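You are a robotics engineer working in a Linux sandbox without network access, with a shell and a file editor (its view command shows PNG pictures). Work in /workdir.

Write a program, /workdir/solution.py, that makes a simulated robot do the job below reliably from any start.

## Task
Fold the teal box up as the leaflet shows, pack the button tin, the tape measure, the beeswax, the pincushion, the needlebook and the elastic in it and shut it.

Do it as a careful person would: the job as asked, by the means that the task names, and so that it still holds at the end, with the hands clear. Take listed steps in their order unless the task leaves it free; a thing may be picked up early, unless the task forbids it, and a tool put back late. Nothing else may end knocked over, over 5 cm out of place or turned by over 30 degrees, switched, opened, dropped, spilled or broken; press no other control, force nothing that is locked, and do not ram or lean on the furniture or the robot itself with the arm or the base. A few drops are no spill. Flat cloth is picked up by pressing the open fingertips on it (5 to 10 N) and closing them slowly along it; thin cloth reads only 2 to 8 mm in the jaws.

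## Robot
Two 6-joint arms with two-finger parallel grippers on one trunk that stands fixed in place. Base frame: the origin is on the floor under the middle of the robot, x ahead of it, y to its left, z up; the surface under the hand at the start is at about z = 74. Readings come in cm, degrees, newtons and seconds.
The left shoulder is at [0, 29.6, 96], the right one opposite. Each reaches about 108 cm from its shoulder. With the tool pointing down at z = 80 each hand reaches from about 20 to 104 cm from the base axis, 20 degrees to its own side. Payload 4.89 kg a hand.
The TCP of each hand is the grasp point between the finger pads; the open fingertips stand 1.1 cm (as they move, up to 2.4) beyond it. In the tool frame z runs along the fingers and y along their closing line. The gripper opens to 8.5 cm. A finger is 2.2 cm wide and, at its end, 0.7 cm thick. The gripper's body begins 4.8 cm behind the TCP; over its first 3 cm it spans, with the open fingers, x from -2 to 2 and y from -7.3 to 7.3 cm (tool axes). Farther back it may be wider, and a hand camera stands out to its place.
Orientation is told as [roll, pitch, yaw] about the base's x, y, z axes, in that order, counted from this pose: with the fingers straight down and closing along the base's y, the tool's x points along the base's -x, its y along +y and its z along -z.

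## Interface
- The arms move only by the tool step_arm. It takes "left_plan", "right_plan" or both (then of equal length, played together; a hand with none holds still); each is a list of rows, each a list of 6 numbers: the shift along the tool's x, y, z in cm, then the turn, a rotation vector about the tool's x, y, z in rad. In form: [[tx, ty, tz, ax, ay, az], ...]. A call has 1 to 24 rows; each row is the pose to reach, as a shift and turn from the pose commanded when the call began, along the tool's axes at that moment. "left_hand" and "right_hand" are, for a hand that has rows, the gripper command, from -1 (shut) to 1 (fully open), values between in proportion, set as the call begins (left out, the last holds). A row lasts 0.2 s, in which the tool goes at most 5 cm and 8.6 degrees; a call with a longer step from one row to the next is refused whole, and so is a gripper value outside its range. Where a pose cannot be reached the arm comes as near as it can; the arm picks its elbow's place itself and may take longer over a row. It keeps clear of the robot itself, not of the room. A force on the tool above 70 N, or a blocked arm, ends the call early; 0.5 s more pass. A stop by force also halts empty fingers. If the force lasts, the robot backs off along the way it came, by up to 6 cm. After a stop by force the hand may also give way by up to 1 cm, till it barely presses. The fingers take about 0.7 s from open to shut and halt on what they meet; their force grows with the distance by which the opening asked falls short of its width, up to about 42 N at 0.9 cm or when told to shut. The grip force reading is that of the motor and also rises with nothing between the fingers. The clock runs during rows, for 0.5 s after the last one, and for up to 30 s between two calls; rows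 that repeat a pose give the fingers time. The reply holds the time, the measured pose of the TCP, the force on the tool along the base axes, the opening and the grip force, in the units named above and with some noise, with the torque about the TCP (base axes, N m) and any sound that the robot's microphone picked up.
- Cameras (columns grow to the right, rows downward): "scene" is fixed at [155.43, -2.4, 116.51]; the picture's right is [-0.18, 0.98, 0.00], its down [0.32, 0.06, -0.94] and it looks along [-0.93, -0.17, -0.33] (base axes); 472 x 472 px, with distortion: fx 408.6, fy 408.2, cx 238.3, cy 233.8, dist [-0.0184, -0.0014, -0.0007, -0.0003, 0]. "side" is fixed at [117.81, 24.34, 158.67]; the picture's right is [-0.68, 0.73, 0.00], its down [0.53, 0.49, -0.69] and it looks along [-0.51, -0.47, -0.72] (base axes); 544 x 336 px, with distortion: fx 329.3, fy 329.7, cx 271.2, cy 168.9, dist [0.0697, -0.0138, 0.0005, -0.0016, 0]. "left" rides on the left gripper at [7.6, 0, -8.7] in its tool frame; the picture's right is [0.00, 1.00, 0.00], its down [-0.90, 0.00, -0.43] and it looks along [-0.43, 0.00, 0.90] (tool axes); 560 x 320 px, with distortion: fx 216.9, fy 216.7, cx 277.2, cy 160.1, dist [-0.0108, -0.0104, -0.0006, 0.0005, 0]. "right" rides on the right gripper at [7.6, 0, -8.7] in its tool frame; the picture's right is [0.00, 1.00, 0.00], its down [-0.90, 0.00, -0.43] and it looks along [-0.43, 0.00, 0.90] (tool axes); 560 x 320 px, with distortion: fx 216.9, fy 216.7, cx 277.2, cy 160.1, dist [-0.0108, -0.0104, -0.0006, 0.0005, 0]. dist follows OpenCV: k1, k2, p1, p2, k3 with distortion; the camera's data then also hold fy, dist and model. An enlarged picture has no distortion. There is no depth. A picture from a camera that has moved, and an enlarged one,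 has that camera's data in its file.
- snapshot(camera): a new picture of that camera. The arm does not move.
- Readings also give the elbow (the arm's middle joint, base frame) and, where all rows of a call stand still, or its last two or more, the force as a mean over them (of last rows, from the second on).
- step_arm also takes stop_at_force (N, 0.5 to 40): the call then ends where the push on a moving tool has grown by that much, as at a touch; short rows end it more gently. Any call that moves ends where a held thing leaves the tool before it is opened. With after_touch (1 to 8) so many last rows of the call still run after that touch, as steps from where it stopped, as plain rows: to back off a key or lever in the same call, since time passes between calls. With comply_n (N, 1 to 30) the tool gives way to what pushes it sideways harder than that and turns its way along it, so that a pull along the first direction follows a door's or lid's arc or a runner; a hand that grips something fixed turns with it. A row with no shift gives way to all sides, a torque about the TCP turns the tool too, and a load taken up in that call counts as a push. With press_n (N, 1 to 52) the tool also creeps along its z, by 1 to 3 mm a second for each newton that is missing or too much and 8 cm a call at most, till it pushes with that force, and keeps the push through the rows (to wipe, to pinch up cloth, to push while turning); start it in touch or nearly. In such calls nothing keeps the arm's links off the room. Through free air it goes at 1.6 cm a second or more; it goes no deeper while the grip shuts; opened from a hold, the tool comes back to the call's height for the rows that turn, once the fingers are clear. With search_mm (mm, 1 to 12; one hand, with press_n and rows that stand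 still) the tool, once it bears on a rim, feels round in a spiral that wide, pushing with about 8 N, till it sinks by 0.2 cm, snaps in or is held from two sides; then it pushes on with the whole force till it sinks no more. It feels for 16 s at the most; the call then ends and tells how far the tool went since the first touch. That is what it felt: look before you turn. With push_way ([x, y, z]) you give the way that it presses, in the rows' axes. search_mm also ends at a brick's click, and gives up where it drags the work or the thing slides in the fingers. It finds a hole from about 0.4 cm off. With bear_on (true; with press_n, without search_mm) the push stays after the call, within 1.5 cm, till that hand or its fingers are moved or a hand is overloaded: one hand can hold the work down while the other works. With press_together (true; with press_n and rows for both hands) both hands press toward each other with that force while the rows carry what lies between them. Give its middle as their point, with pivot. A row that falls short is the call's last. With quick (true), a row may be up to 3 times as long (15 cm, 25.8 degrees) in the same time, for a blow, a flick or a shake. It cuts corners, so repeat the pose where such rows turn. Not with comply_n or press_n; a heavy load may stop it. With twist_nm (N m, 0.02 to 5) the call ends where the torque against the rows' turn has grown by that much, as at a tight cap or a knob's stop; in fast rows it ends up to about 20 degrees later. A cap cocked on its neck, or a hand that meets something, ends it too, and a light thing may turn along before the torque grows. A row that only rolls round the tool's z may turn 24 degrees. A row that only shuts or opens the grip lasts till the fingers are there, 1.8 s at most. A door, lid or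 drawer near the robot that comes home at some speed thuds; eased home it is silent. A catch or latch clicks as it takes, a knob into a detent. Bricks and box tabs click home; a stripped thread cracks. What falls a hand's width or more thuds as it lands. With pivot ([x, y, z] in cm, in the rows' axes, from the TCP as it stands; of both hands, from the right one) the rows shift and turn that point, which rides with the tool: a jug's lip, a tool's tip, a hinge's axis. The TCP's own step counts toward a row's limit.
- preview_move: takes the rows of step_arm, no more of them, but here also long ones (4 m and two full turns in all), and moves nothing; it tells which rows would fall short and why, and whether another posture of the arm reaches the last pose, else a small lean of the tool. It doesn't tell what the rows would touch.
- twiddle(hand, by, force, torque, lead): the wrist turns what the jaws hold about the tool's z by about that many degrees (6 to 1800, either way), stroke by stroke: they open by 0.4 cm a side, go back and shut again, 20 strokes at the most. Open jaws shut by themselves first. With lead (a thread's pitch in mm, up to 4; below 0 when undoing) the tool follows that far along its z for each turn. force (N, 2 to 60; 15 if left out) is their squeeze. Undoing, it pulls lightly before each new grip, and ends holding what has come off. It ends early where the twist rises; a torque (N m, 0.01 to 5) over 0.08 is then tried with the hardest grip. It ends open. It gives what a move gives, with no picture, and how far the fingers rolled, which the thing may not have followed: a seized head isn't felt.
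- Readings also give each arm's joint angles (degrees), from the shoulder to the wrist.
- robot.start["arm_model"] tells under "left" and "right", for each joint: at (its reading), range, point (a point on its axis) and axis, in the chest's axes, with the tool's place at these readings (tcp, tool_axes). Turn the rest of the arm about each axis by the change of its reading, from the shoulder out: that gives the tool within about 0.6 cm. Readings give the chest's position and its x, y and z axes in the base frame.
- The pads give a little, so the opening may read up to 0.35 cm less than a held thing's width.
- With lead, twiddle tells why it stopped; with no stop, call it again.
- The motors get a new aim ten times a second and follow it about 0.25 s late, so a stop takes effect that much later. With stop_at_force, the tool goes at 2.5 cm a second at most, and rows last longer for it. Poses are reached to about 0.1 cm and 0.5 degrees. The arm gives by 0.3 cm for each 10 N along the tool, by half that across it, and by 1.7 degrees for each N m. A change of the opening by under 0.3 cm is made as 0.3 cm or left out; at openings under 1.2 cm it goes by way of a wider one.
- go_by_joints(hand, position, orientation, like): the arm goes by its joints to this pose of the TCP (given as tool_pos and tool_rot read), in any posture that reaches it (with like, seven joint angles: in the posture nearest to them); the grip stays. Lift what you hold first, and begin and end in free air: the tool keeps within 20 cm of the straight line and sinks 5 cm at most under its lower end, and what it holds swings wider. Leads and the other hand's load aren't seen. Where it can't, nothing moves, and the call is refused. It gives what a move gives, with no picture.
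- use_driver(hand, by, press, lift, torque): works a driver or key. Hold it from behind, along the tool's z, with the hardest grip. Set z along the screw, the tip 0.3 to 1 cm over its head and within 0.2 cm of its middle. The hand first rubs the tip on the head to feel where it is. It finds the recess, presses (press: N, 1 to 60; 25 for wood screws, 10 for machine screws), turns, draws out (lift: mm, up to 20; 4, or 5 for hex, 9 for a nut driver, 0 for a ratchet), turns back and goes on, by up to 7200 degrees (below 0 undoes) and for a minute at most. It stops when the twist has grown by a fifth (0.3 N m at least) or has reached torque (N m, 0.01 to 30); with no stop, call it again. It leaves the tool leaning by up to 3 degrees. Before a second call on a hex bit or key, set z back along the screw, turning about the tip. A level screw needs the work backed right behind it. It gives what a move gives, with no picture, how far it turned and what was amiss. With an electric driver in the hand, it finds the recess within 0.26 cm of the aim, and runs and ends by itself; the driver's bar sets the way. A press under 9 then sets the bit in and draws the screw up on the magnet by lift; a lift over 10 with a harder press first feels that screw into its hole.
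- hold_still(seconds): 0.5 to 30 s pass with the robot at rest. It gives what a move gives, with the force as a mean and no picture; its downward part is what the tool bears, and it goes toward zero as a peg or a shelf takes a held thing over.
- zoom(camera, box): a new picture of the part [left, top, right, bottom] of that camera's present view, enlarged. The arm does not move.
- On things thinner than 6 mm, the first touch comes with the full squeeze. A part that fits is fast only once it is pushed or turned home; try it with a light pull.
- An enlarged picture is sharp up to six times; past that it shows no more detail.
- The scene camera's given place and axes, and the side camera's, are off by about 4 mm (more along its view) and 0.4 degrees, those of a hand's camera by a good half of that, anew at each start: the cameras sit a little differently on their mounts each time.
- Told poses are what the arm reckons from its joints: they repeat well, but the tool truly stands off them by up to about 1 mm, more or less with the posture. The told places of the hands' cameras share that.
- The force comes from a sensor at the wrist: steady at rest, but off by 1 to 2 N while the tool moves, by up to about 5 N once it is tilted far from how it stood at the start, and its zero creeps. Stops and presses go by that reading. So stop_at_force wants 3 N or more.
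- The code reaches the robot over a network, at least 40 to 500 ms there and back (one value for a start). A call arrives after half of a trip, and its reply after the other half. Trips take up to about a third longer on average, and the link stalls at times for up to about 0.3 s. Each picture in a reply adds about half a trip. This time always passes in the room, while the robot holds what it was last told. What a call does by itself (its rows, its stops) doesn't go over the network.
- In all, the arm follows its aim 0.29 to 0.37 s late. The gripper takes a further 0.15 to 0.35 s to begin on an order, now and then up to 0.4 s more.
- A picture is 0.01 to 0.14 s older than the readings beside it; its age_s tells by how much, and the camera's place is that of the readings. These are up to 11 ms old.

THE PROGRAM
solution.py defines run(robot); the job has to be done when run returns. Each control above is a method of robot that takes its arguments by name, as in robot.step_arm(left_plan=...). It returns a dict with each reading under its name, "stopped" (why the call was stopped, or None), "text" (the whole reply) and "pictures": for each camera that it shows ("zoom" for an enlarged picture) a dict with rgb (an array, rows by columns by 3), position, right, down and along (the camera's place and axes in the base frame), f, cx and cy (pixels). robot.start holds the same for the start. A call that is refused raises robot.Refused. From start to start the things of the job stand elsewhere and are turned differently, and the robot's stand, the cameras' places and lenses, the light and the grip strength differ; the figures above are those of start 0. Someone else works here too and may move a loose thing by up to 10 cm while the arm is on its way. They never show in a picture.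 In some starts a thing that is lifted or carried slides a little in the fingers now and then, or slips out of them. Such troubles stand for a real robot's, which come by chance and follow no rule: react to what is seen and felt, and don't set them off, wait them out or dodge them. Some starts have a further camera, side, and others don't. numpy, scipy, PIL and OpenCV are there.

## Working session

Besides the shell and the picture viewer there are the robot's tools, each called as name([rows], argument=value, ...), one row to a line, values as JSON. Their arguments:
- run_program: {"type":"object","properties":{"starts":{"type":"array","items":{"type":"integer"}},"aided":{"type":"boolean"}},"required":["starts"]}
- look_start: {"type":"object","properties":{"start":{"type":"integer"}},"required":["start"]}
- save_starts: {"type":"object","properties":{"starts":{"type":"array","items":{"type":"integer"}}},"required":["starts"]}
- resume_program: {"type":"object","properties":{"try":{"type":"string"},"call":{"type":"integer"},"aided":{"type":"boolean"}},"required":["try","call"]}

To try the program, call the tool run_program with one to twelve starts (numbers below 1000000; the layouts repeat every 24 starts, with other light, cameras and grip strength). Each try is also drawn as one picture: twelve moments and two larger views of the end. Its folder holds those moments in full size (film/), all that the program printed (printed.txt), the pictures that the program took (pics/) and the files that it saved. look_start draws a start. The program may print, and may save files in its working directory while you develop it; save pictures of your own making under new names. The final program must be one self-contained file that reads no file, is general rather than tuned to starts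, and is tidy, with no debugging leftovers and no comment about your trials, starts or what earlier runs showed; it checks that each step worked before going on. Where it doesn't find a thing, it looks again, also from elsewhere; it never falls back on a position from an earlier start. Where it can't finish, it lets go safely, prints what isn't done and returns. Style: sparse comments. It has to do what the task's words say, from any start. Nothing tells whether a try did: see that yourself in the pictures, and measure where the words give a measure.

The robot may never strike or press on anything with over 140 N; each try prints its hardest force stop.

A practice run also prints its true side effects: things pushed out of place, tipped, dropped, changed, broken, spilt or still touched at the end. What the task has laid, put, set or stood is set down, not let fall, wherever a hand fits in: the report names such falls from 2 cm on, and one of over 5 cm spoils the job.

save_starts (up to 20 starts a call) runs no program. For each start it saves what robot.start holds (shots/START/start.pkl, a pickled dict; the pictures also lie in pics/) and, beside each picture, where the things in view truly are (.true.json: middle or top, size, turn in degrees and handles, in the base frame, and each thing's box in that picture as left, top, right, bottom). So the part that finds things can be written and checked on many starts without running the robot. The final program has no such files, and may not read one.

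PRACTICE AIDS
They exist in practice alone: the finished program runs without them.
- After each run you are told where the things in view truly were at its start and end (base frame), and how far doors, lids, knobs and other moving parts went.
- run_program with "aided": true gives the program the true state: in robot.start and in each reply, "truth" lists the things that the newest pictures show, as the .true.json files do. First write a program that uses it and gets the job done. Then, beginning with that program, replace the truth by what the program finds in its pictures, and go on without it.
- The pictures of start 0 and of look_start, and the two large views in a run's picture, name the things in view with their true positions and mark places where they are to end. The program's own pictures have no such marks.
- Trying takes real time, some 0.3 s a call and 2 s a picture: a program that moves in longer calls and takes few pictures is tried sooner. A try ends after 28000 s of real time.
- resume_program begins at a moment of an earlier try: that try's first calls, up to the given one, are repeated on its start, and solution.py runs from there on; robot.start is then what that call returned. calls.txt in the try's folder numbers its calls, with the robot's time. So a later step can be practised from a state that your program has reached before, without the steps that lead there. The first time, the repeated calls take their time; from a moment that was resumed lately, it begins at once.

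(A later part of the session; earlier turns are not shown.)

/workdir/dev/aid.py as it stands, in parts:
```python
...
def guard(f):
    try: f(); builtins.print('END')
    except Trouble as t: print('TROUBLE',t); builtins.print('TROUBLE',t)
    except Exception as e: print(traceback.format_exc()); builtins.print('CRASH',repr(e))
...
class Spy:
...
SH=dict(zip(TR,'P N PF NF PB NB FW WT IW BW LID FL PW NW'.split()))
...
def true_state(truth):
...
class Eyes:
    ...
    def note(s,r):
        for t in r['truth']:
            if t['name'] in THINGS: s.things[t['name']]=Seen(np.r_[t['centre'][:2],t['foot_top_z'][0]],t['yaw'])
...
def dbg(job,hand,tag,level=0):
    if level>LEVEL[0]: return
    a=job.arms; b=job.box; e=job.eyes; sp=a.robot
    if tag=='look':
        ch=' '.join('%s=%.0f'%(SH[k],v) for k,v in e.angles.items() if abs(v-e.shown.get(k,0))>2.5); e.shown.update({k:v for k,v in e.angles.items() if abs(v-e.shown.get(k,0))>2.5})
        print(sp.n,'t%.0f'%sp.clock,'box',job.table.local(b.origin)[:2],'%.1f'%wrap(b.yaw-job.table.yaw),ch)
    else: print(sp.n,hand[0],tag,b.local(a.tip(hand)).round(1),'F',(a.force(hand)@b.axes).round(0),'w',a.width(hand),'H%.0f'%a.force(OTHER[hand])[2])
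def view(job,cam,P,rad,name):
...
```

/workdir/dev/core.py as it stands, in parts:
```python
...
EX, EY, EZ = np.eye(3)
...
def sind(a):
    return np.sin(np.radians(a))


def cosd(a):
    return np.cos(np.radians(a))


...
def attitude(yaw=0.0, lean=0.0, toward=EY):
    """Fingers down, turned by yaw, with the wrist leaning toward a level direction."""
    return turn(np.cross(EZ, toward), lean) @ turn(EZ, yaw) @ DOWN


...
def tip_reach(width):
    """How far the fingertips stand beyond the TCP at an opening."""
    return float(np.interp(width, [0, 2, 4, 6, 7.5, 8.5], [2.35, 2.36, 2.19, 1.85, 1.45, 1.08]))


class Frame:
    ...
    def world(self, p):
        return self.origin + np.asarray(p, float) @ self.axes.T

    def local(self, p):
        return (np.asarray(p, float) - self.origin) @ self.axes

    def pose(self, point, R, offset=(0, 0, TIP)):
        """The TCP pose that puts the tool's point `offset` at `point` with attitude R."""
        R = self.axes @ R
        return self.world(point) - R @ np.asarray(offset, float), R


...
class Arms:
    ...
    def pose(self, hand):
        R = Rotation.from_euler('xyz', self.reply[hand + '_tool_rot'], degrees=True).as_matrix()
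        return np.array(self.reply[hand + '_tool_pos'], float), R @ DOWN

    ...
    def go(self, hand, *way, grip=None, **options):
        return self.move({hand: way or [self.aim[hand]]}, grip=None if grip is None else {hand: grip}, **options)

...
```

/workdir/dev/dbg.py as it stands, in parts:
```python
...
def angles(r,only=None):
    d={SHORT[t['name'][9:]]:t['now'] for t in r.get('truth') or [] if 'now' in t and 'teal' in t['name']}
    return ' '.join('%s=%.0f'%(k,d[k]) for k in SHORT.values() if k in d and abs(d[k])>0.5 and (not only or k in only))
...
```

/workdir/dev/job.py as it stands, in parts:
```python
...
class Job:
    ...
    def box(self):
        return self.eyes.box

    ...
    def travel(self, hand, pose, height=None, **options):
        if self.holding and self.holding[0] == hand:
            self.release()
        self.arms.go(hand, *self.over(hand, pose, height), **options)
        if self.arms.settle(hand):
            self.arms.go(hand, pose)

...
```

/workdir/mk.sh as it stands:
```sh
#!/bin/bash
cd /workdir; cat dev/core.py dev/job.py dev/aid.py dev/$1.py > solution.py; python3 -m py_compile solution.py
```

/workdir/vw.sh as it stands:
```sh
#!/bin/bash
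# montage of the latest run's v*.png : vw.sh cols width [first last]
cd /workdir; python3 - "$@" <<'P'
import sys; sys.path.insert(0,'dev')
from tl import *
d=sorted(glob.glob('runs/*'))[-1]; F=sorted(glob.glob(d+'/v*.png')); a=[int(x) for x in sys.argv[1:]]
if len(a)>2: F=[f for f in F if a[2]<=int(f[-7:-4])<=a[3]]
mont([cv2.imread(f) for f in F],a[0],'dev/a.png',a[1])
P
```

```bash
cd /workdir; cut -c1-150 runs/040_start14/log.txt
```

```text
18 t31 box [38.18 -9.41] -1.2 
32 t63 box [38.2  -9.62] -1.2 P=86
42 t88 box [38.24 -9.58] -1.4 PF=88 PB=88
58 t126 box [38.16 -9.6 ] -1.4 N=88
69 t152 box [38.2  -9.64] -1.4 NF=90 NB=89
84 t186 box [38.06 -9.64] -1.6 WT=93
92 t202 box [38.06 -9.64] -1.6 FW=26
 ! 101 stopped in row 3 (right hand): the held thing left the tool']
 ! 102 stopped in row 2 (right hand): the held thing left the tool']
104 r shut [7.6 0.  0.9] F [-4.  1.  3.] w 2.57 H43
105 r pulled [8.4 0.1 1.2] F [-16.   5.  -7.] w 1.55 H43
108 r shut [ 8.6 -0.   0.8] F [ 5. -1.  0.] w 0.92 H43
109 r pushed [ 8.6 -0.   0.8] F [-9. -3.  9.] w 0.92 H43
 ! 110 heard: click, click']
113 t244 box [38.32 -9.61] -1.2 P=91 FW=90 WT=82 IW=98
115 r seat [8.4 0.  5.6] F [-6. -1. 22.] w 0.0 H42
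119 t256 box [38.32 -9.61] -1.2 WT=94 IW=86
 ! 126 stopped in row 3 (right hand): the force on the tool passed its limit at 70 N (the readings are from after the stop); the commanded pose is now
fold the right wing: stopped in row 3 (right hand): the force on the tool passed its limit at 70 N (the readings are from after the stop); the command
131 t277 box [38.02 -9.38] -0.6 
144 t311 box [38.02 -9.37] -1.1 NW=100
160 t348 box [37.99 -9.56] -0.8 PW=97
169 t370 box [38.23 -9.52] -0.8 FL=48
184 t403 box [38.07 -9.48] -0.8 BW=29 NW=90
196 r ground 74.93 yaw -215 lean 36 [ 45.  -23.3   0.9] F [ 1. -1.  1.] w 7.03 H1
198 r gripped gf 20 [ 44.8 -23.2   1.5] F [ 1. -1. -0.] w 4.59 H1
200 r above [ 4.1 -6.6  7.6] F [ 1. -1. -1.] w 4.59 H0
202 r set 0.06 [ 4.1 -6.5  1. ] F [ 1. -0.  0.] w 4.59 H1
206 t445 box [38.01 -9.43] -0.6 
210 r ground 74.92 yaw -185 lean 18 [ 35.7 -14.1   0.5] F [ 0. -1.  1.] w 7.1 H0
212 r gripped gf 20 [ 35.4 -14.3   1.2] F [ 0. -0. -0.] w 4.55 H1
214 r above [-0.8 -0.5  7.2] F [-0. -1. -1.] w 4.55 H0
216 r set 0.10 [-0.8 -0.4  0.7] F [ 0. -1.  1.] w 4.55 H0
220 t470 box [38.01 -9.43] -0.6 
226 r ground 74.92 yaw -163 lean 36 [44.9 -4.8  1. ] F [ 0. -1.  0.] w 6.24 H1
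228 r gripped gf 20 [44.5 -4.9  1.6] F [-1. -1. -0.] w 3.8 H0
230 r above [4.  6.6 7.6] F [-1. -1. -1.] w 3.8 H0
232 r set 0.06 [4.1 6.7 1.1] F [-1. -1. -0.] w 3.8 H0
237 t512 box [38.01 -9.43] -0.6 
242 r ground 74.91 yaw -221 lean 29 [ 35.8 -23.7   0.7] F [ 1. -1.  1.] w 7.1 H0
244 r gripped gf 20 [ 35.6 -23.6   1.4] F [ 1. -1. -0.] w 4.59 H0
246 r above [4.6 0.3 7.3] F [-0. -1. -1.] w 4.59 H1
248 r set 0.07 [4.7 0.3 0.9] F [ 0. -1.  0.] w 4.59 H0
252 t538 box [38.01 -9.43] -0.6 
256 r ground 74.92 yaw -184 lean 33 [ 44.8 -14.1   1. ] F [-0. -1.  1.] w 6.2 H0
258 r gripped gf 0 [ 44.7 -14.2   1.5] F [-0. -1. -0.] w 3.17 H0
TROUBLE the needlebook is not between the fingers
```

```bash
cd /workdir; cut -c1-130 runs/040_start0/log.txt | head -50; echo; cut -c1-130 runs/040_start1/log.txt | grep -v 'above\|set \|ground\|gripped'; sed -n 120,127p runs/040_start14/calls.txt
```

```text
18 t36 box [37.94 -9.77] 1.5 
27 t54 box [37.58 -8.94] 0.5 
41 t90 box [37.66 -9.14] 0.3 P=87
51 t119 box [ 38.36 -12.14] 12.3 PF=54 PB=90
57 t135 box [ 38.3  -12.06] 12.1 PF=92
 ! 64 the right forearm leant on something, up to 59 N']
74 t179 box [ 37.94 -11.9 ] 12.2 N=87 PB=-25
84 t208 box [ 37.96 -11.9 ] 12.2 NF=90 NB=91
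102 t250 box [ 37.84 -11.84] 12.3 WT=93
110 t268 box [ 37.84 -11.84] 12.3 FW=26
 ! 119 stopped in row 4 (right hand): the held thing left the tool']
121 r shut [7.7 0.  1.1] F [1. 2. 4.] w 2.18 H43
123 r pulled [8.6 0.1 1.1] F [-17.   1.  -9.] w 1.36 H43
 ! 124 heard: click, click']
126 r shut [ 8.8 -0.1  0.9] F [ 1. -0.  0.] w 0.95 H43
127 r pushed [ 8.8 -0.1  0.9] F [-5. -1.  8.] w 0.95 H43
131 t319 box [ 38.24 -11.83] 12.9 P=91 FW=90 WT=82 IW=97
133 r seat [ 8.2 -0.   5.6] F [-6. -2. 20.] w 0.0 H43
136 t332 box [ 38.2  -11.82] 13.1 WT=93 IW=86
 ! 143 the right forearm leant on something, up to 4 N']
152 t373 box [ 37.87 -11.71] 13.1 NW=98
167 t413 box [ 37.86 -11.81] 13.3 N=91 PW=98
176 t437 box [ 37.95 -11.82] 13.0 FL=50
 ! 183 right hand out of reach, approached as far as the arm can: row 6 (row 6: the arm would meet the robot's body; short by 1.7 
raise the back wall: the right hand fell short
189 t465 box [ 37.82 -11.8 ] 12.7 
 ! 195 right hand out of reach, approached as far as the arm can: row 6 (row 6: the arm would meet the robot's body; short by 1.9 
raise the back wall: the right hand fell short
201 t492 box [ 37.73 -11.72] 12.9 
 ! 207 right hand out of reach, approached as far as the arm can: row 6 (row 6: the arm would meet the robot's body; short by 1.8 
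raise the back wall: the right hand fell short
213 t517 box [ 37.67 -11.71] 13.1 
 ! 219 right hand out of reach, approached as far as the arm can: row 6 (row 6: the arm would meet the robot's body; short by 1.8 
raise the back wall: the right hand fell short
225 t541 box [ 37.6  -11.68] 13.1 
TROUBLE could not raise the back wall

18 t35 box [ 37.04 -10.12] 7.5 
27 t52 box [37.44 -9.1 ] 2.1 
41 t88 box [37.5  -9.38] 1.9 P=86
51 t117 box [37.52 -9.36] 1.7 PF=90 PB=92
67 t159 box [37.42 -9.26] 1.7 N=88
77 t188 box [37.46 -9.3 ] 1.7 NF=90 NB=90
92 t225 box [37.34 -9.24] 1.6 WT=93
100 t242 box [37.34 -9.24] 1.6 FW=26
 ! 108 stopped in row 4 (right hand): the held thing left the tool']
111 r shut [ 7.6 -0.1  1. ] F [-5. -2.  4.] w 2.52 H43
112 r pulled [8.1 0.1 1.2] F [-19.   3.  -4.] w 2.32 H43
115 r shut [ 8.2 -0.   0.9] F [3. 0. 2.] w 2.2 H44
117 r pulled [8.8 0.1 0.9] F [-21.   2. -13.] w 1.48 H42
 ! 119 heard: click, click']
120 r shut [ 8.9 -0.   0.9] F [-0. -1. -0.] w 0.96 H42
121 r pushed [ 8.9 -0.   0.9] F [-5. -2.  8.] w 0.96 H42
125 t302 box [37.87 -9.13] 2.9 P=90 FW=90 WT=83 IW=96
127 r seat [8.3 0.  5.6] F [-4. -2. 20.] w 0.0 H42
130 t315 box [37.84 -9.13] 2.9 WT=93 IW=86
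145 t351 box [37.42 -8.92] 3.1 NW=97
161 t392 box [37.36 -9.19] 3.3 PW=96
170 t416 box [37.48 -9.17] 3.0 FL=49
184 t451 box [37.36 -9.13] 2.7 BW=29
 ! 194 the right forearm leant on something, up to 11 N']
206 t497 box [37.29 -9.06] 3.0 
220 t525 box [37.29 -9.06] 3.0 
237 t572 box [37.29 -9.06] 3.0 
251 t600 box [37.29 -9.06] 3.0 
TROUBLE the needlebook is not between the fingers
120 257.8 s step_arm
121 260.7 s step_arm
122 262.0 s step_arm
123 263.3 s step_arm
124 264.2 s step_arm
125 266.4 s step_arm
126 267.8 s step_arm
127 269.9 s step_arm
```

```bash
cd /workdir && sed -n 41,52p runs/040_start0/calls.txt | tr '\n' ' '; cat >> dev/aid.py <<'P'
def resume(robot,n,holding=None,headroom=13.0,cam='left',**angles):
    job=Job(Spy(robot,n)); e=job.eyes; sp=job.arms.robot
    for c in ('scene',cam): r=sp.snapshot(camera=c); b,a=true_state(r['truth']); e.box=b or e.box; e.angles.update(a); e.note(r)
    e.angles.update({k.replace('_',' '):v for k,v in angles.items()}); job.holding=holding; job.headroom=headroom; job.front_hand='right'
    return job
def show(job,hand,tag,P=(0,0,3),rad=13,cam='side',only=None):
    r=view(job,cam,job.box.world(P),rad,tag); b,a=true_state(r['truth'])
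    dbg(job,hand,tag+' '+' '.join('%s=%.0f'%(SH[k],v) for k,v in a.items() if (SH[k] in only if only else abs(v)>.6))+(' box%s'%job.box.local(b.origin)[:2].round(1) if b else ''))
P
cat > dev/x3.py <<'P'
def run(robot):
    job=resume(robot,41,('right',0,4.5)); job.table=Frame([20,2,74.07],0); arms=job.arms; box=job.box; hand='left'; s=1
    def body():
      for end in (1,-1):
        root, span = np.array([8.35 * end, 9.65 * s, 0.0]), 7.0
        def at(along, inward, width=span, lean=0.0, z=2.3):
            return box.pose(root + [end * along, -s * inward, z], attitude(0, lean, EY), (0, 0, tip_reach(width)))
        def sweep(a):
            back = 0.75 * np.interp(a, [70, 110], [1, 0])
            return at(4.2 * cosd(a) + 1.1 * sind(max(a, 0)), 4.2 * sind(a) - back - span / 2)
        sh=lambda t: show(job,hand,t,(9*end,9,3),9,'scene',['P','PF','PB','FW','BW'])
        job.travel(hand, at(3.3, -span / 2 - 5.4, lean=8), 10, grip=span); sh('start')
        for a in range(-30,130,30):
            arms.go(hand, *map(sweep, (a,a+10,a+20)), step=1.5); sh('a%d'%(a+20))
        arms.go(hand, at(-3.6, -0.2), step=1.5)
        arms.go(hand, at(-3.6, 0.4, 1.4), grip=1.4, rest=5); sh('pinch')
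        arms.go(hand, *[arms.aim[hand]] * 3, at(-3.6, 1.3, 3.3), at(-3.6, 1.3, 3.3, z=8.0), grip=3.3, step=1.2)
    guard(body)
P
./mk.sh x3
```

```text
41 90.7 s snapshot 42 93.7 s step_arm 43 98.7 s step_arm 44 100.9 s step_arm 45 104.0 s step_arm 46 106.5 s step_arm 47 111.4 s step_arm 48 113.5 s step_arm 49 116.7 s step_arm 50 119.0 s step_arm 51 119.4 s snapshot 52 122.1 s step_arm 
```

resume_program(try="runs/040_start0", call=41, aided=true)

```text
start 0: the program ran to its end; ended at 138 s after 38 calls; force stops 0; side effects: kit box is still touched; picture: runs/041_start0/film.png
truly, at the start (base frame, cm): teal box middle [63.5, -22.9, 74.4], turned 101.0 degrees; button tin middle [102.0, -31.0, 75.9], turned 180.0 degrees; teal box inside top [63.3, -22.9, 74.5], turned 101.0 degrees; tape measure middle [93.0, -22.0, 75.8], turned 180.0 degrees; beeswax middle [102.0, -13.0, 75.8], turned 180.0 degrees; pincushion middle [93.0, -31.0, 75.9], turned 180.0 degrees; needlebook middle [102.0, -22.1, 75.8], turned -176.0 degrees; elastic middle [93.0, -13.0, 75.8], turned 177.0 degrees; helicopter leaflet middle [48.0, -48.9, 87.3], turned 0.0 degrees; lower rotor middle [62.5, -62.3, 74.7], turned 0.0 degrees; teal box left back ear middle [54.7, -37.1, 74.4], turned to 0.0 degrees (shut 90.0, open 0.0); helicopter frame middle [56.5, -68.5, 75.8], turned 0.0 degrees; teal box left lid wing middle [43.5, -38.2, 74.4], turned to 0.0 degrees (shut 90.0, open 0.0); teal box left side middle [65.8, -35.0, 74.4], turned to 0.0 degrees (shut 90.0, open 0.0); teal box right back ear middle [50.1, -13.0, 74.3], turned to 0.0 degrees (shut 90.0, open 0.0)
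truly, at the end (base frame, cm): teal box middle [57.8, -7.0, 74.3], turned 90.0 degrees; button tin middle [102.0, -31.0, 75.9], turned 180.0 degrees; teal box inside top [57.6, -7.0, 74.4], turned 90.0 degrees; tape measure middle [93.0, -22.0, 75.8], turned 180.0 degrees; beeswax middle [102.0, -13.0, 75.8], turned 180.0 degrees; pincushion middle [93.0, -31.0, 75.9], turned 180.0 degrees; needlebook middle [102.0, -22.1, 75.8], turned -176.0 degrees; elastic middle [93.0, -13.0, 75.8], turned 177.0 degrees; teal box right back ear middle [49.5, -0.2, 77.0], turned to 90.9 degrees (shut 90.0, open 0.0); teal box left side middle [57.8, -19.3, 74.3], turned to 0.7 degrees (shut 90.0, open 0.0); teal box right side middle [57.7, 2.7, 76.9], turned to 88.0 degrees (shut 90.0, open 0.0); teal box front wall middle [69.1, -7.0, 74.3], turned to 0.0 degrees (shut 90.0, open 0.0); teal box back wall middle [46.4, -7.1, 74.3], turned to 0.0 degrees (shut 90.0, open 0.0); teal box right front ear middle [66.0, -0.2, 77.0], turned to 91.1 degrees (shut 90.0, open 0.0); teal box left front ear middle [69.1, -19.3, 74.3], turned to 0.3 degrees (shut 90.0, open 0.0); teal box left back ear middle [46.6, -19.4, 74.3], turned to 0.8 degrees (shut 90.0, open 0.0)
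truly, parts that move: teal box left back ear turns from 90 (shut) to 0 (open) degrees: 0 at the start, 0 to 0.8 on the way, 0.8 at the end; teal box left lid wing turns from 90 (shut) to 0 (open) degrees: 0 at the start, 0 to 1.3 on the way, 1.2 at the end; teal box left side turns from 90 (shut) to 0 (open) degrees: 0 at the start, 0 to 0.7 on the way, 0.7 at the end; teal box right back ear turns from 90 (shut) to 0 (open) degrees: 0 at the start, -52 to 166.3 on the way, 90.9 at the end; teal box right side turns from 90 (shut) to 0 (open) degrees: 0.1 at the start, -1.7 to 153 on the way, 88 at the end; teal box right front ear turns from 90 (shut) to 0 (open) degrees: 0 at the start, -52 to 167.5 on the way, 91.1 at the end; teal box right lid wing turns from 90 (shut) to 0 (open) degrees: 0 at the start, 0 to 0 on the way, 0 at the end; teal box back wall turns from 90 (shut) to 0 (open) degrees: 0 at the start, -0.1 to 0 on the way, 0 at the end
END
```

```bash
cd /workdir && cut -c1-130 runs/041_start0/log.txt; ./vw.sh 4 330
```

```text
45 l start P=87 PF=-25 FW=-0 BW=0 box[0. 0.] [11.7 18.5  1.5] F [-0. -0.  0.] w 7.07 H32
47 l a-10 P=90 PF=2 FW=-0 BW=0 box[0. 0.] [12.5 14.7  1.5] F [0. 0. 0.] w 7.07 H31
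49 l a20 P=92 PF=31 FW=-0 BW=0 box[0.  0.1] [12.6 12.5  1.4] F [0. 1. 0.] w 7.07 H31
51 l a50 P=92 PF=54 FW=-0 BW=0 box[0.  0.1] [11.9 10.8  1.5] F [1. 2. 0.] w 7.07 H31
53 l a80 P=92 PF=83 FW=-0 BW=0 box[0.  0.1] [10.2  9.6  1.5] F [1. 0. 1.] w 7.07 H31
55 l a110 P=92 PF=113 FW=-0 BW=0 box[0.  0.1] [7.9 9.2 1.5] F [1. 0. 0.] w 7.07 H31
57 l a140 P=88 PF=143 FW=-0 BW=0 box[0.1 0.1] [ 5.8 10.5  1.5] F [ 1. -1.  0.] w 7.07 H31
60 l pinch P=89 PF=167 FW=0 BW=0 box[0.1 0.1] [4.8 9.3 2.3] F [0. 0. 0.] w 1.36 H31
63 l start PF=91 PB=-25 FW=0 BW=0 box[0.1 0.1] [-11.7  18.4   1.5] F [ 0. -0.  0.] w 7.07 H33
65 l a-10 P=90 PF=91 PB=4 FW=0 BW=0 box[0.1 0.1] [-12.5  14.6   1.5] F [1. 0. 0.] w 7.07 H33
67 l a20 P=92 PF=91 PB=32 FW=0 BW=0 box[0.1 0.1] [-12.7  12.5   1.5] F [-0.  1. -0.] w 7.04 H33
69 l a50 P=92 PF=91 PB=54 FW=0 BW=0 box[0.1 0.1] [-11.9  10.7   1.5] F [-0.  1.  1.] w 7.07 H33
71 l a80 P=92 PF=91 PB=81 FW=0 BW=0 box[0.1 0.1] [-10.2   9.6   1.5] F [-0.  0.  0.] w 7.07 H34
73 l a110 P=91 PF=91 PB=110 FW=0 BW=0 box[0.1 0.1] [-8.   9.2  1.5] F [-1. -1.  1.] w 7.07 H33
75 l a140 P=88 PF=91 PB=141 FW=0 BW=0 box[0.1 0.1] [-5.8 10.5  1.5] F [-1. -0.  0.] w 7.07 H33
78 l pinch P=90 PF=91 PB=166 FW=0 BW=0 box[0.1 0.1] [-4.8  9.3  2.3] F [1. 1. 0.] w 1.39 H33
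```

View /workdir/dev/a.png

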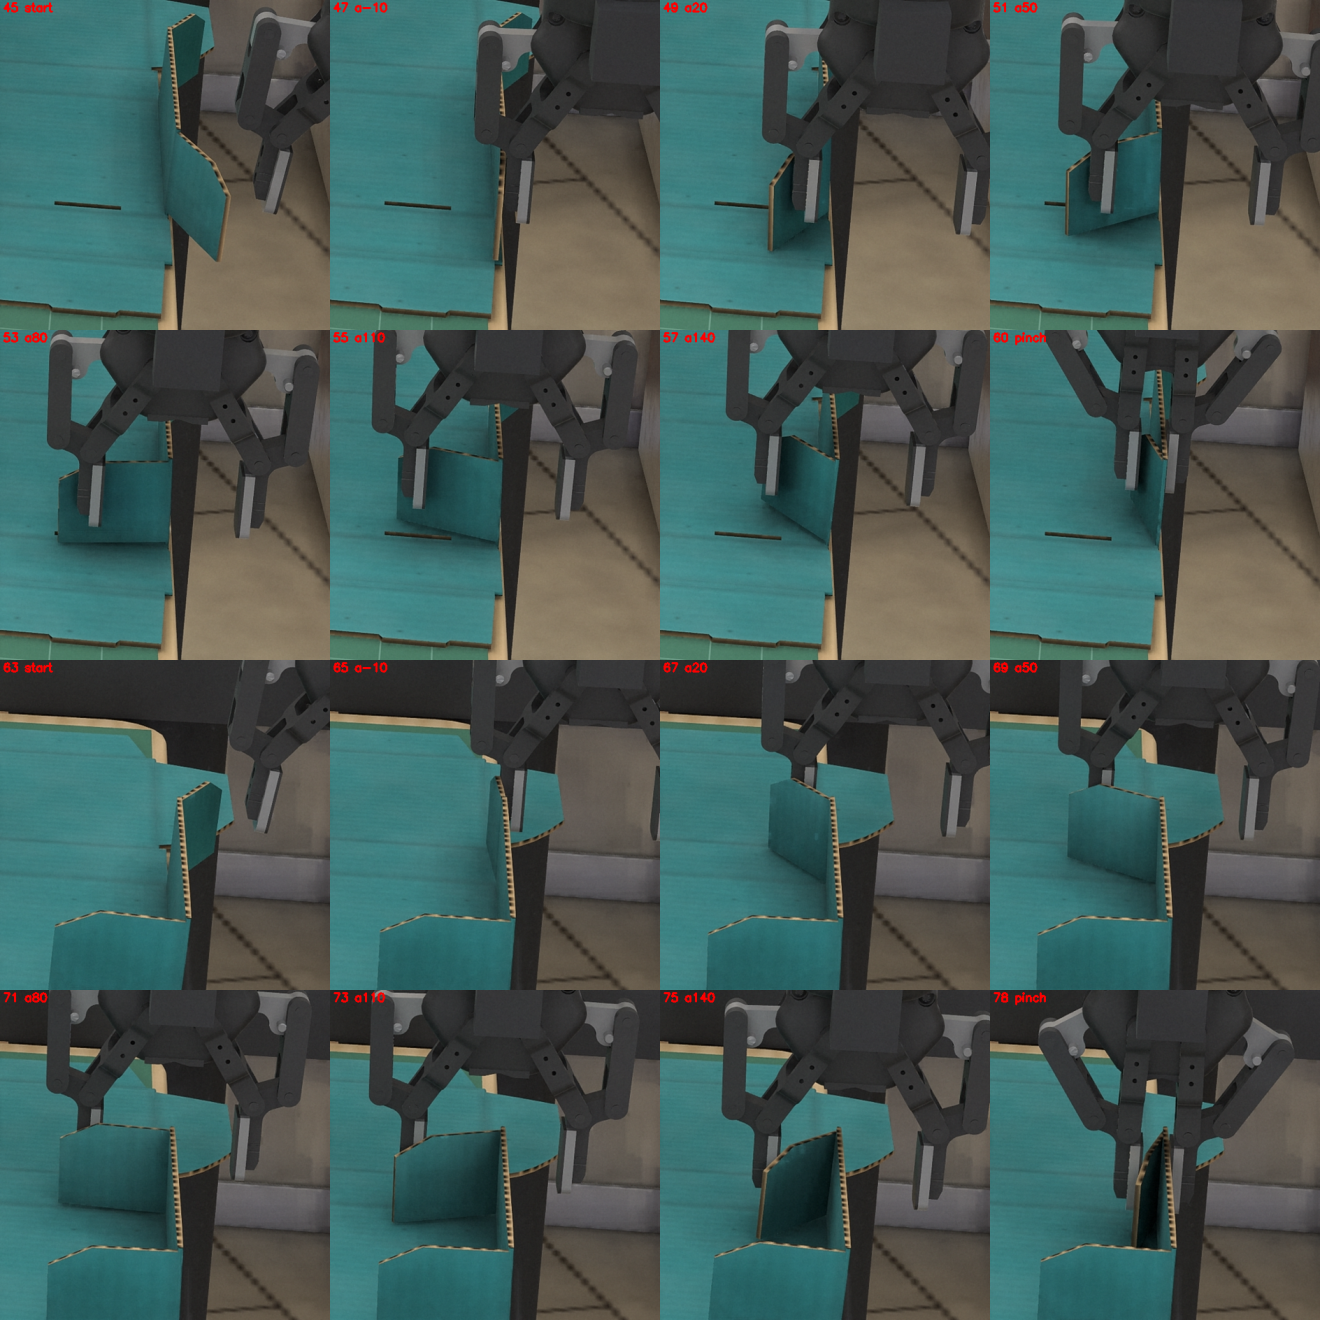

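```bash
cd /workdir && wc -l dev/*.py && cat mk.sh && nproc && free -g
```

```text
   87 dev/aid.py
  243 dev/core.py
   49 dev/dbg.py
   30 dev/e1.py
   32 dev/e2.py
   27 dev/e3.py
   27 dev/e4.py
   59 dev/fake.py
   14 dev/geo.py
  538 dev/job.py
   22 dev/k1.py
   19 dev/k2.py
   16 dev/k3.py
    7 dev/k4.py
   12 dev/k5.py
   48 dev/kin.py
   46 dev/lay.py
   78 dev/lib.py
   19 dev/mont.py
  240 dev/ops.py
   11 dev/room.py
   22 dev/tl.py
    9 dev/x1.py
    8 dev/x2.py
   18 dev/x3.py
   15 dev/x4.py
    2 dev/x5.py
 1698 total
#!/bin/bash
cd /workdir; cat dev/core.py dev/job.py dev/aid.py dev/$1.py > solution.py; python3 -m py_compile solution.py
2
               total        used        free      shared  buff/cache   available
Mem:               3           0           3           0           0           3
Swap:              0           0           0
```

```bash
cd /workdir && cat dev/core.py
```

```text
"""Folds the teal mailer box, packs the six sewing things in it and shuts the lid.

Lengths are in cm and angles in degrees. The box's frame has its origin on the mat under the middle of the
floor, x toward the front wall and y to the left. The table's frame has its origin at the mat's near left corner.
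"""
import re
from collections import namedtuple

import cv2
import numpy as np
from scipy.spatial.transform import Rotation

HANDS = ('left', 'right')
OTHER = {'left': 'right', 'right': 'left'}
OUTWARD = {'left': 1, 'right': -1}
EX, EY, EZ = np.eye(3)
DOWN = np.diag([-1.0, 1.0, -1.0])
CARD = 0.3
TIP = 2.35
FINGER = 0.6
GIVE = 0.05
OPEN = 8.4


class Trouble(Exception):
    pass


def sind(a):
    return np.sin(np.radians(a))


def cosd(a):
    return np.cos(np.radians(a))


def wrap(a, period=360):
    return (a + period / 2) % period - period / 2


def heading(v):
    return float(np.degrees(np.arctan2(v[1], v[0])))


def turn(axis, degrees):
    return Rotation.from_rotvec(np.radians(degrees) * np.asarray(axis, float)).as_matrix()


def rotvec(R):
    return Rotation.from_matrix(R).as_rotvec()


def attitude(yaw=0.0, lean=0.0, toward=EY):
    """Fingers down, turned by yaw, with the wrist leaning toward a level direction."""
    return turn(np.cross(EZ, toward), lean) @ turn(EZ, yaw) @ DOWN


def yaw_and_tilt(R):
    q = Rotation.from_matrix(R @ DOWN).as_quat()
    yaw = 2 * np.degrees(np.arctan2(q[2], q[3]))
    return yaw, np.degrees(rotvec(turn(EZ, -yaw) @ R @ DOWN))


def tip_reach(width):
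    """How far the fingertips stand beyond the TCP at an opening."""
    return float(np.interp(width, [0, 2, 4, 6, 7.5, 8.5], [2.35, 2.36, 2.19, 1.85, 1.45, 1.08]))


class Frame:
    def __init__(self, origin, yaw):
        self.origin, self.yaw = np.array(origin, float), float(yaw)
        self.axes = turn(EZ, yaw)

    def world(self, p):
        return self.origin + np.asarray(p, float) @ self.axes.T

    def local(self, p):
        return (np.asarray(p, float) - self.origin) @ self.axes

    def pose(self, point, R, offset=(0, 0, TIP)):
        """The TCP pose that puts the tool's point `offset` at `point` with attitude R."""
        R = self.axes @ R
        return self.world(point) - R @ np.asarray(offset, float), R


class Chain:
    """One arm's kinematics, in the base frame."""
    JOINTS = [0, 1, 3, 4, 5, 6]

    def __init__(self, start, hand):
        model = start['arm_model'][hand]
        chest, axes = np.array(start['chest position']), np.array(start['chest axes'])
        self.at, self.range, points, directions = (np.array(model[k], float)[self.JOINTS]
                                                   for k in ('at', 'range', 'point', 'axis'))
        self.points, self.directions = chest + points @ axes, directions @ axes
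        self.sense = np.sign(self.directions[0, 2])
        self.tool = chest + np.array(model['tcp']) @ axes, (np.array(model['tool_axes']) @ axes).T

    def forward(self, q):
        R, t, points, directions = np.eye(3), np.zeros(3), [], []
        for point, direction, by in zip(self.points, self.directions, q - self.at):
            points.append(R @ point + t)
            directions.append(R @ direction)
            Q = turn(directions[-1], by)
            R, t = Q @ R, Q @ (t - points[-1]) + points[-1]
        return R @ self.tool[0] + t, R @ self.tool[1], np.array(points), np.array(directions)

    def solve(self, pose):
        """The joint angles for a pose, or None if it is out of reach."""
        q = self.at.copy()
        q[0] += self.sense * wrap(heading(pose[0] - self.points[0]) - heading(self.tool[0] - self.points[0]))
        q[5] = wrap(q[0] - self.sense * yaw_and_tilt(pose[1])[0])
        for _ in range(60):
            p, R, points, directions = self.forward(q)
            miss = np.r_[pose[0] - p, 30 * rotvec(pose[1] @ R.T)]
            if np.linalg.norm(miss) < 0.05:
                q[5] = wrap(q[5])
                return q
            J = np.c_[np.cross(directions, p - points), 30 * directions].T
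            miss *= min(1, 10 / np.linalg.norm(miss))
            q += np.degrees(np.linalg.solve(J.T @ J + 0.5 * np.eye(6), J.T @ miss))
            q[:5] = np.clip(q[:5], *self.range[:5].T)
        return None

    def reaches(self, pose):
        q = self.solve(pose)
        return q is not None and q[2] > 14 and abs(q[5]) < self.range[5, 1] - 1.5


class Arms:
    def __init__(self, robot):
        self.robot, self.reply = robot, robot.start
        self.chains = {h: Chain(robot.start, h) for h in HANDS}
        self.aim = {h: self.pose(h) for h in HANDS}
        self.heard = ''

    def pose(self, hand):
        R = Rotation.from_euler('xyz', self.reply[hand + '_tool_rot'], degrees=True).as_matrix()
        return np.array(self.reply[hand + '_tool_pos'], float), R @ DOWN

    def tip(self, hand, offset=(0, 0, TIP)):
        p, R = self.pose(hand)
        return p + R @ np.asarray(offset, float)

    def force(self, hand):
        return np.array(self.reply[hand + '_ft_force'], float)

    def width(self, hand):
        return self.reply[hand + '_grip_width']

    def rows(self, hand, way, step, swing):
        rows, (p, R) = [], self.aim[hand]
        for q, Q in way:
            w = np.degrees(rotvec(R.T @ Q))
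            n = max(1, int(np.ceil(max(np.linalg.norm(q - p) / step, np.linalg.norm(w) / swing) - 1e-6)))
            rows += [(p + (q - p) * i / n, R @ turn(w, i / n)) for i in range(1, n + 1)]
            p, R = q, Q
        return rows

    def play(self, rows, options):
        plans = {}
        for hand, poses in rows.items():
            p, R = self.aim[hand]
            plans[hand + '_plan'] = [np.r_[R.T @ (q - p), rotvec(R.T @ Q)].tolist() for q, Q in poses]
        self.reply = self.robot.step_arm(**plans, **options)
        self.heard += ' '.join(re.findall(r'heard:.*', self.reply['text']))
        stopped = self.reply['stopped']
        for hand, poses in rows.items():
            if f'{hand} hand out of reach' in self.reply['text'] and np.linalg.norm(self.pose(hand)[0] - poses[-1][0]) > 1.2:
                stopped = stopped or f'the {hand} hand fell short'
        for hand, poses in rows.items():
            p, R = self.pose(hand) if stopped else poses[-1]
            self.aim[hand] = p, poses[-1][1] if stopped and 'as was asked' in stopped else R
        return stopped

    def move(self, ways, step=4.0, swing=7.5, rest=0, grip=None, carrying=False, **options):
        """Plays the ways (lists of TCP poses) of one or both hands; says whether a wanted touch ended them."""
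        for hand, width in (grip or {}).items():
            options[hand + '_hand'] = float(np.clip(width / 4.25 - 1, -1, 1))
        ways = {h: list(way) + [way[-1]] * rest for h, way in ways.items()}
        for _ in range(40):
            rows = {h: self.rows(h, way, step, swing) for h, way in ways.items()}
            count = max(map(len, rows.values()))
            rows = {h: r + [r[-1]] * (count - len(r)) for h, r in rows.items()}
            done = min(count, 24)
            stopped = self.play({h: r[:done] for h, r in rows.items()}, options)
            if stopped and 'left the tool' in stopped and not carrying:
                # Card that slides between the fingers counts as a lost hold; the way goes on.
                row = re.search(r'stopped in row (\d+)', self.reply['text'])
                done = min(int(row.group(1)), count) - 1 if row else 0
            elif stopped and 'as was asked' in stopped:
                return True
            elif stopped:
                raise Trouble(stopped)
            if done == count:
                return False
            ways = {h: r[done:] for h, r in rows.items()}
        raise Trouble('the arm keeps stopping')

    def go(self, hand, *way, grip=None, **options):
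        return self.move({hand: way or [self.aim[hand]]}, grip=None if grip is None else {hand: grip}, **options)

    def across(self, hand, start, end):
        """A straight way that turns the tool in the direction that the wrist's range allows."""
        chain = self.chains[hand]
        a, b = chain.solve(start), chain.solve(end)
        if b is None:
            raise Trouble('a place is out of reach')
        if a is None:
            a = np.array(self.reply[hand + '_joint angles'])[Chain.JOINTS]
        first, last = (np.hstack([p, *yaw_and_tilt(R)]) for p, R in (start, end))
        roughly = first[3] + chain.sense * (b[0] - b[5] - a[0] + a[5])
        last[3] = roughly + wrap(last[3] - roughly)
        stations = [first, last]
        if abs(last[3] - first[3]) > 140:
            pan = chain.sense * (b[0] - a[0])
            strain = [np.linalg.norm(s[:3] - chain.points[0]) + np.linalg.norm(s[4:]) for s in stations]
            spun = (first, last[3] - pan) if strain[0] < strain[1] else (last, first[3] + pan)
            stations.insert(1, np.r_[spun[0][:3], spun[1], spun[0][4:]])
        way = []
        for u, v in zip(stations, stations[1:]):
            n = int(max(np.linalg.norm((v - u)[:3]) / 3.9, np.linalg.norm((v - u)[3:]) / 7.3)) + 1
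            way += [(s[:3], turn(EZ, s[3]) @ turn(s[4:], 1) @ DOWN) for s in np.linspace(u, v, n + 1)[1:]]
        return way

    def settle(self, hand):
        """In free air: takes the measured pose for the commanded one, if they have drifted apart."""
        (p, R), (q, Q) = self.pose(hand), self.aim[hand]
        apart = np.linalg.norm(p - q) > 0.15 or np.trace(R.T @ Q) < 2.9998
        if apart:
            self.aim[hand] = p, R
        return apart

    def shifted(self, hand, by):
        p, R = self.aim[hand]
        return p + by, R

    def feel(self, hand, by, force=4.0, step=0.3, **options):
        """Moves until a touch; says whether there was one."""
        return self.go(hand, self.shifted(hand, by), step=step, stop_at_force=force, **options)

    def wait(self, seconds):
        self.reply = self.robot.hold_still(seconds=seconds)
```

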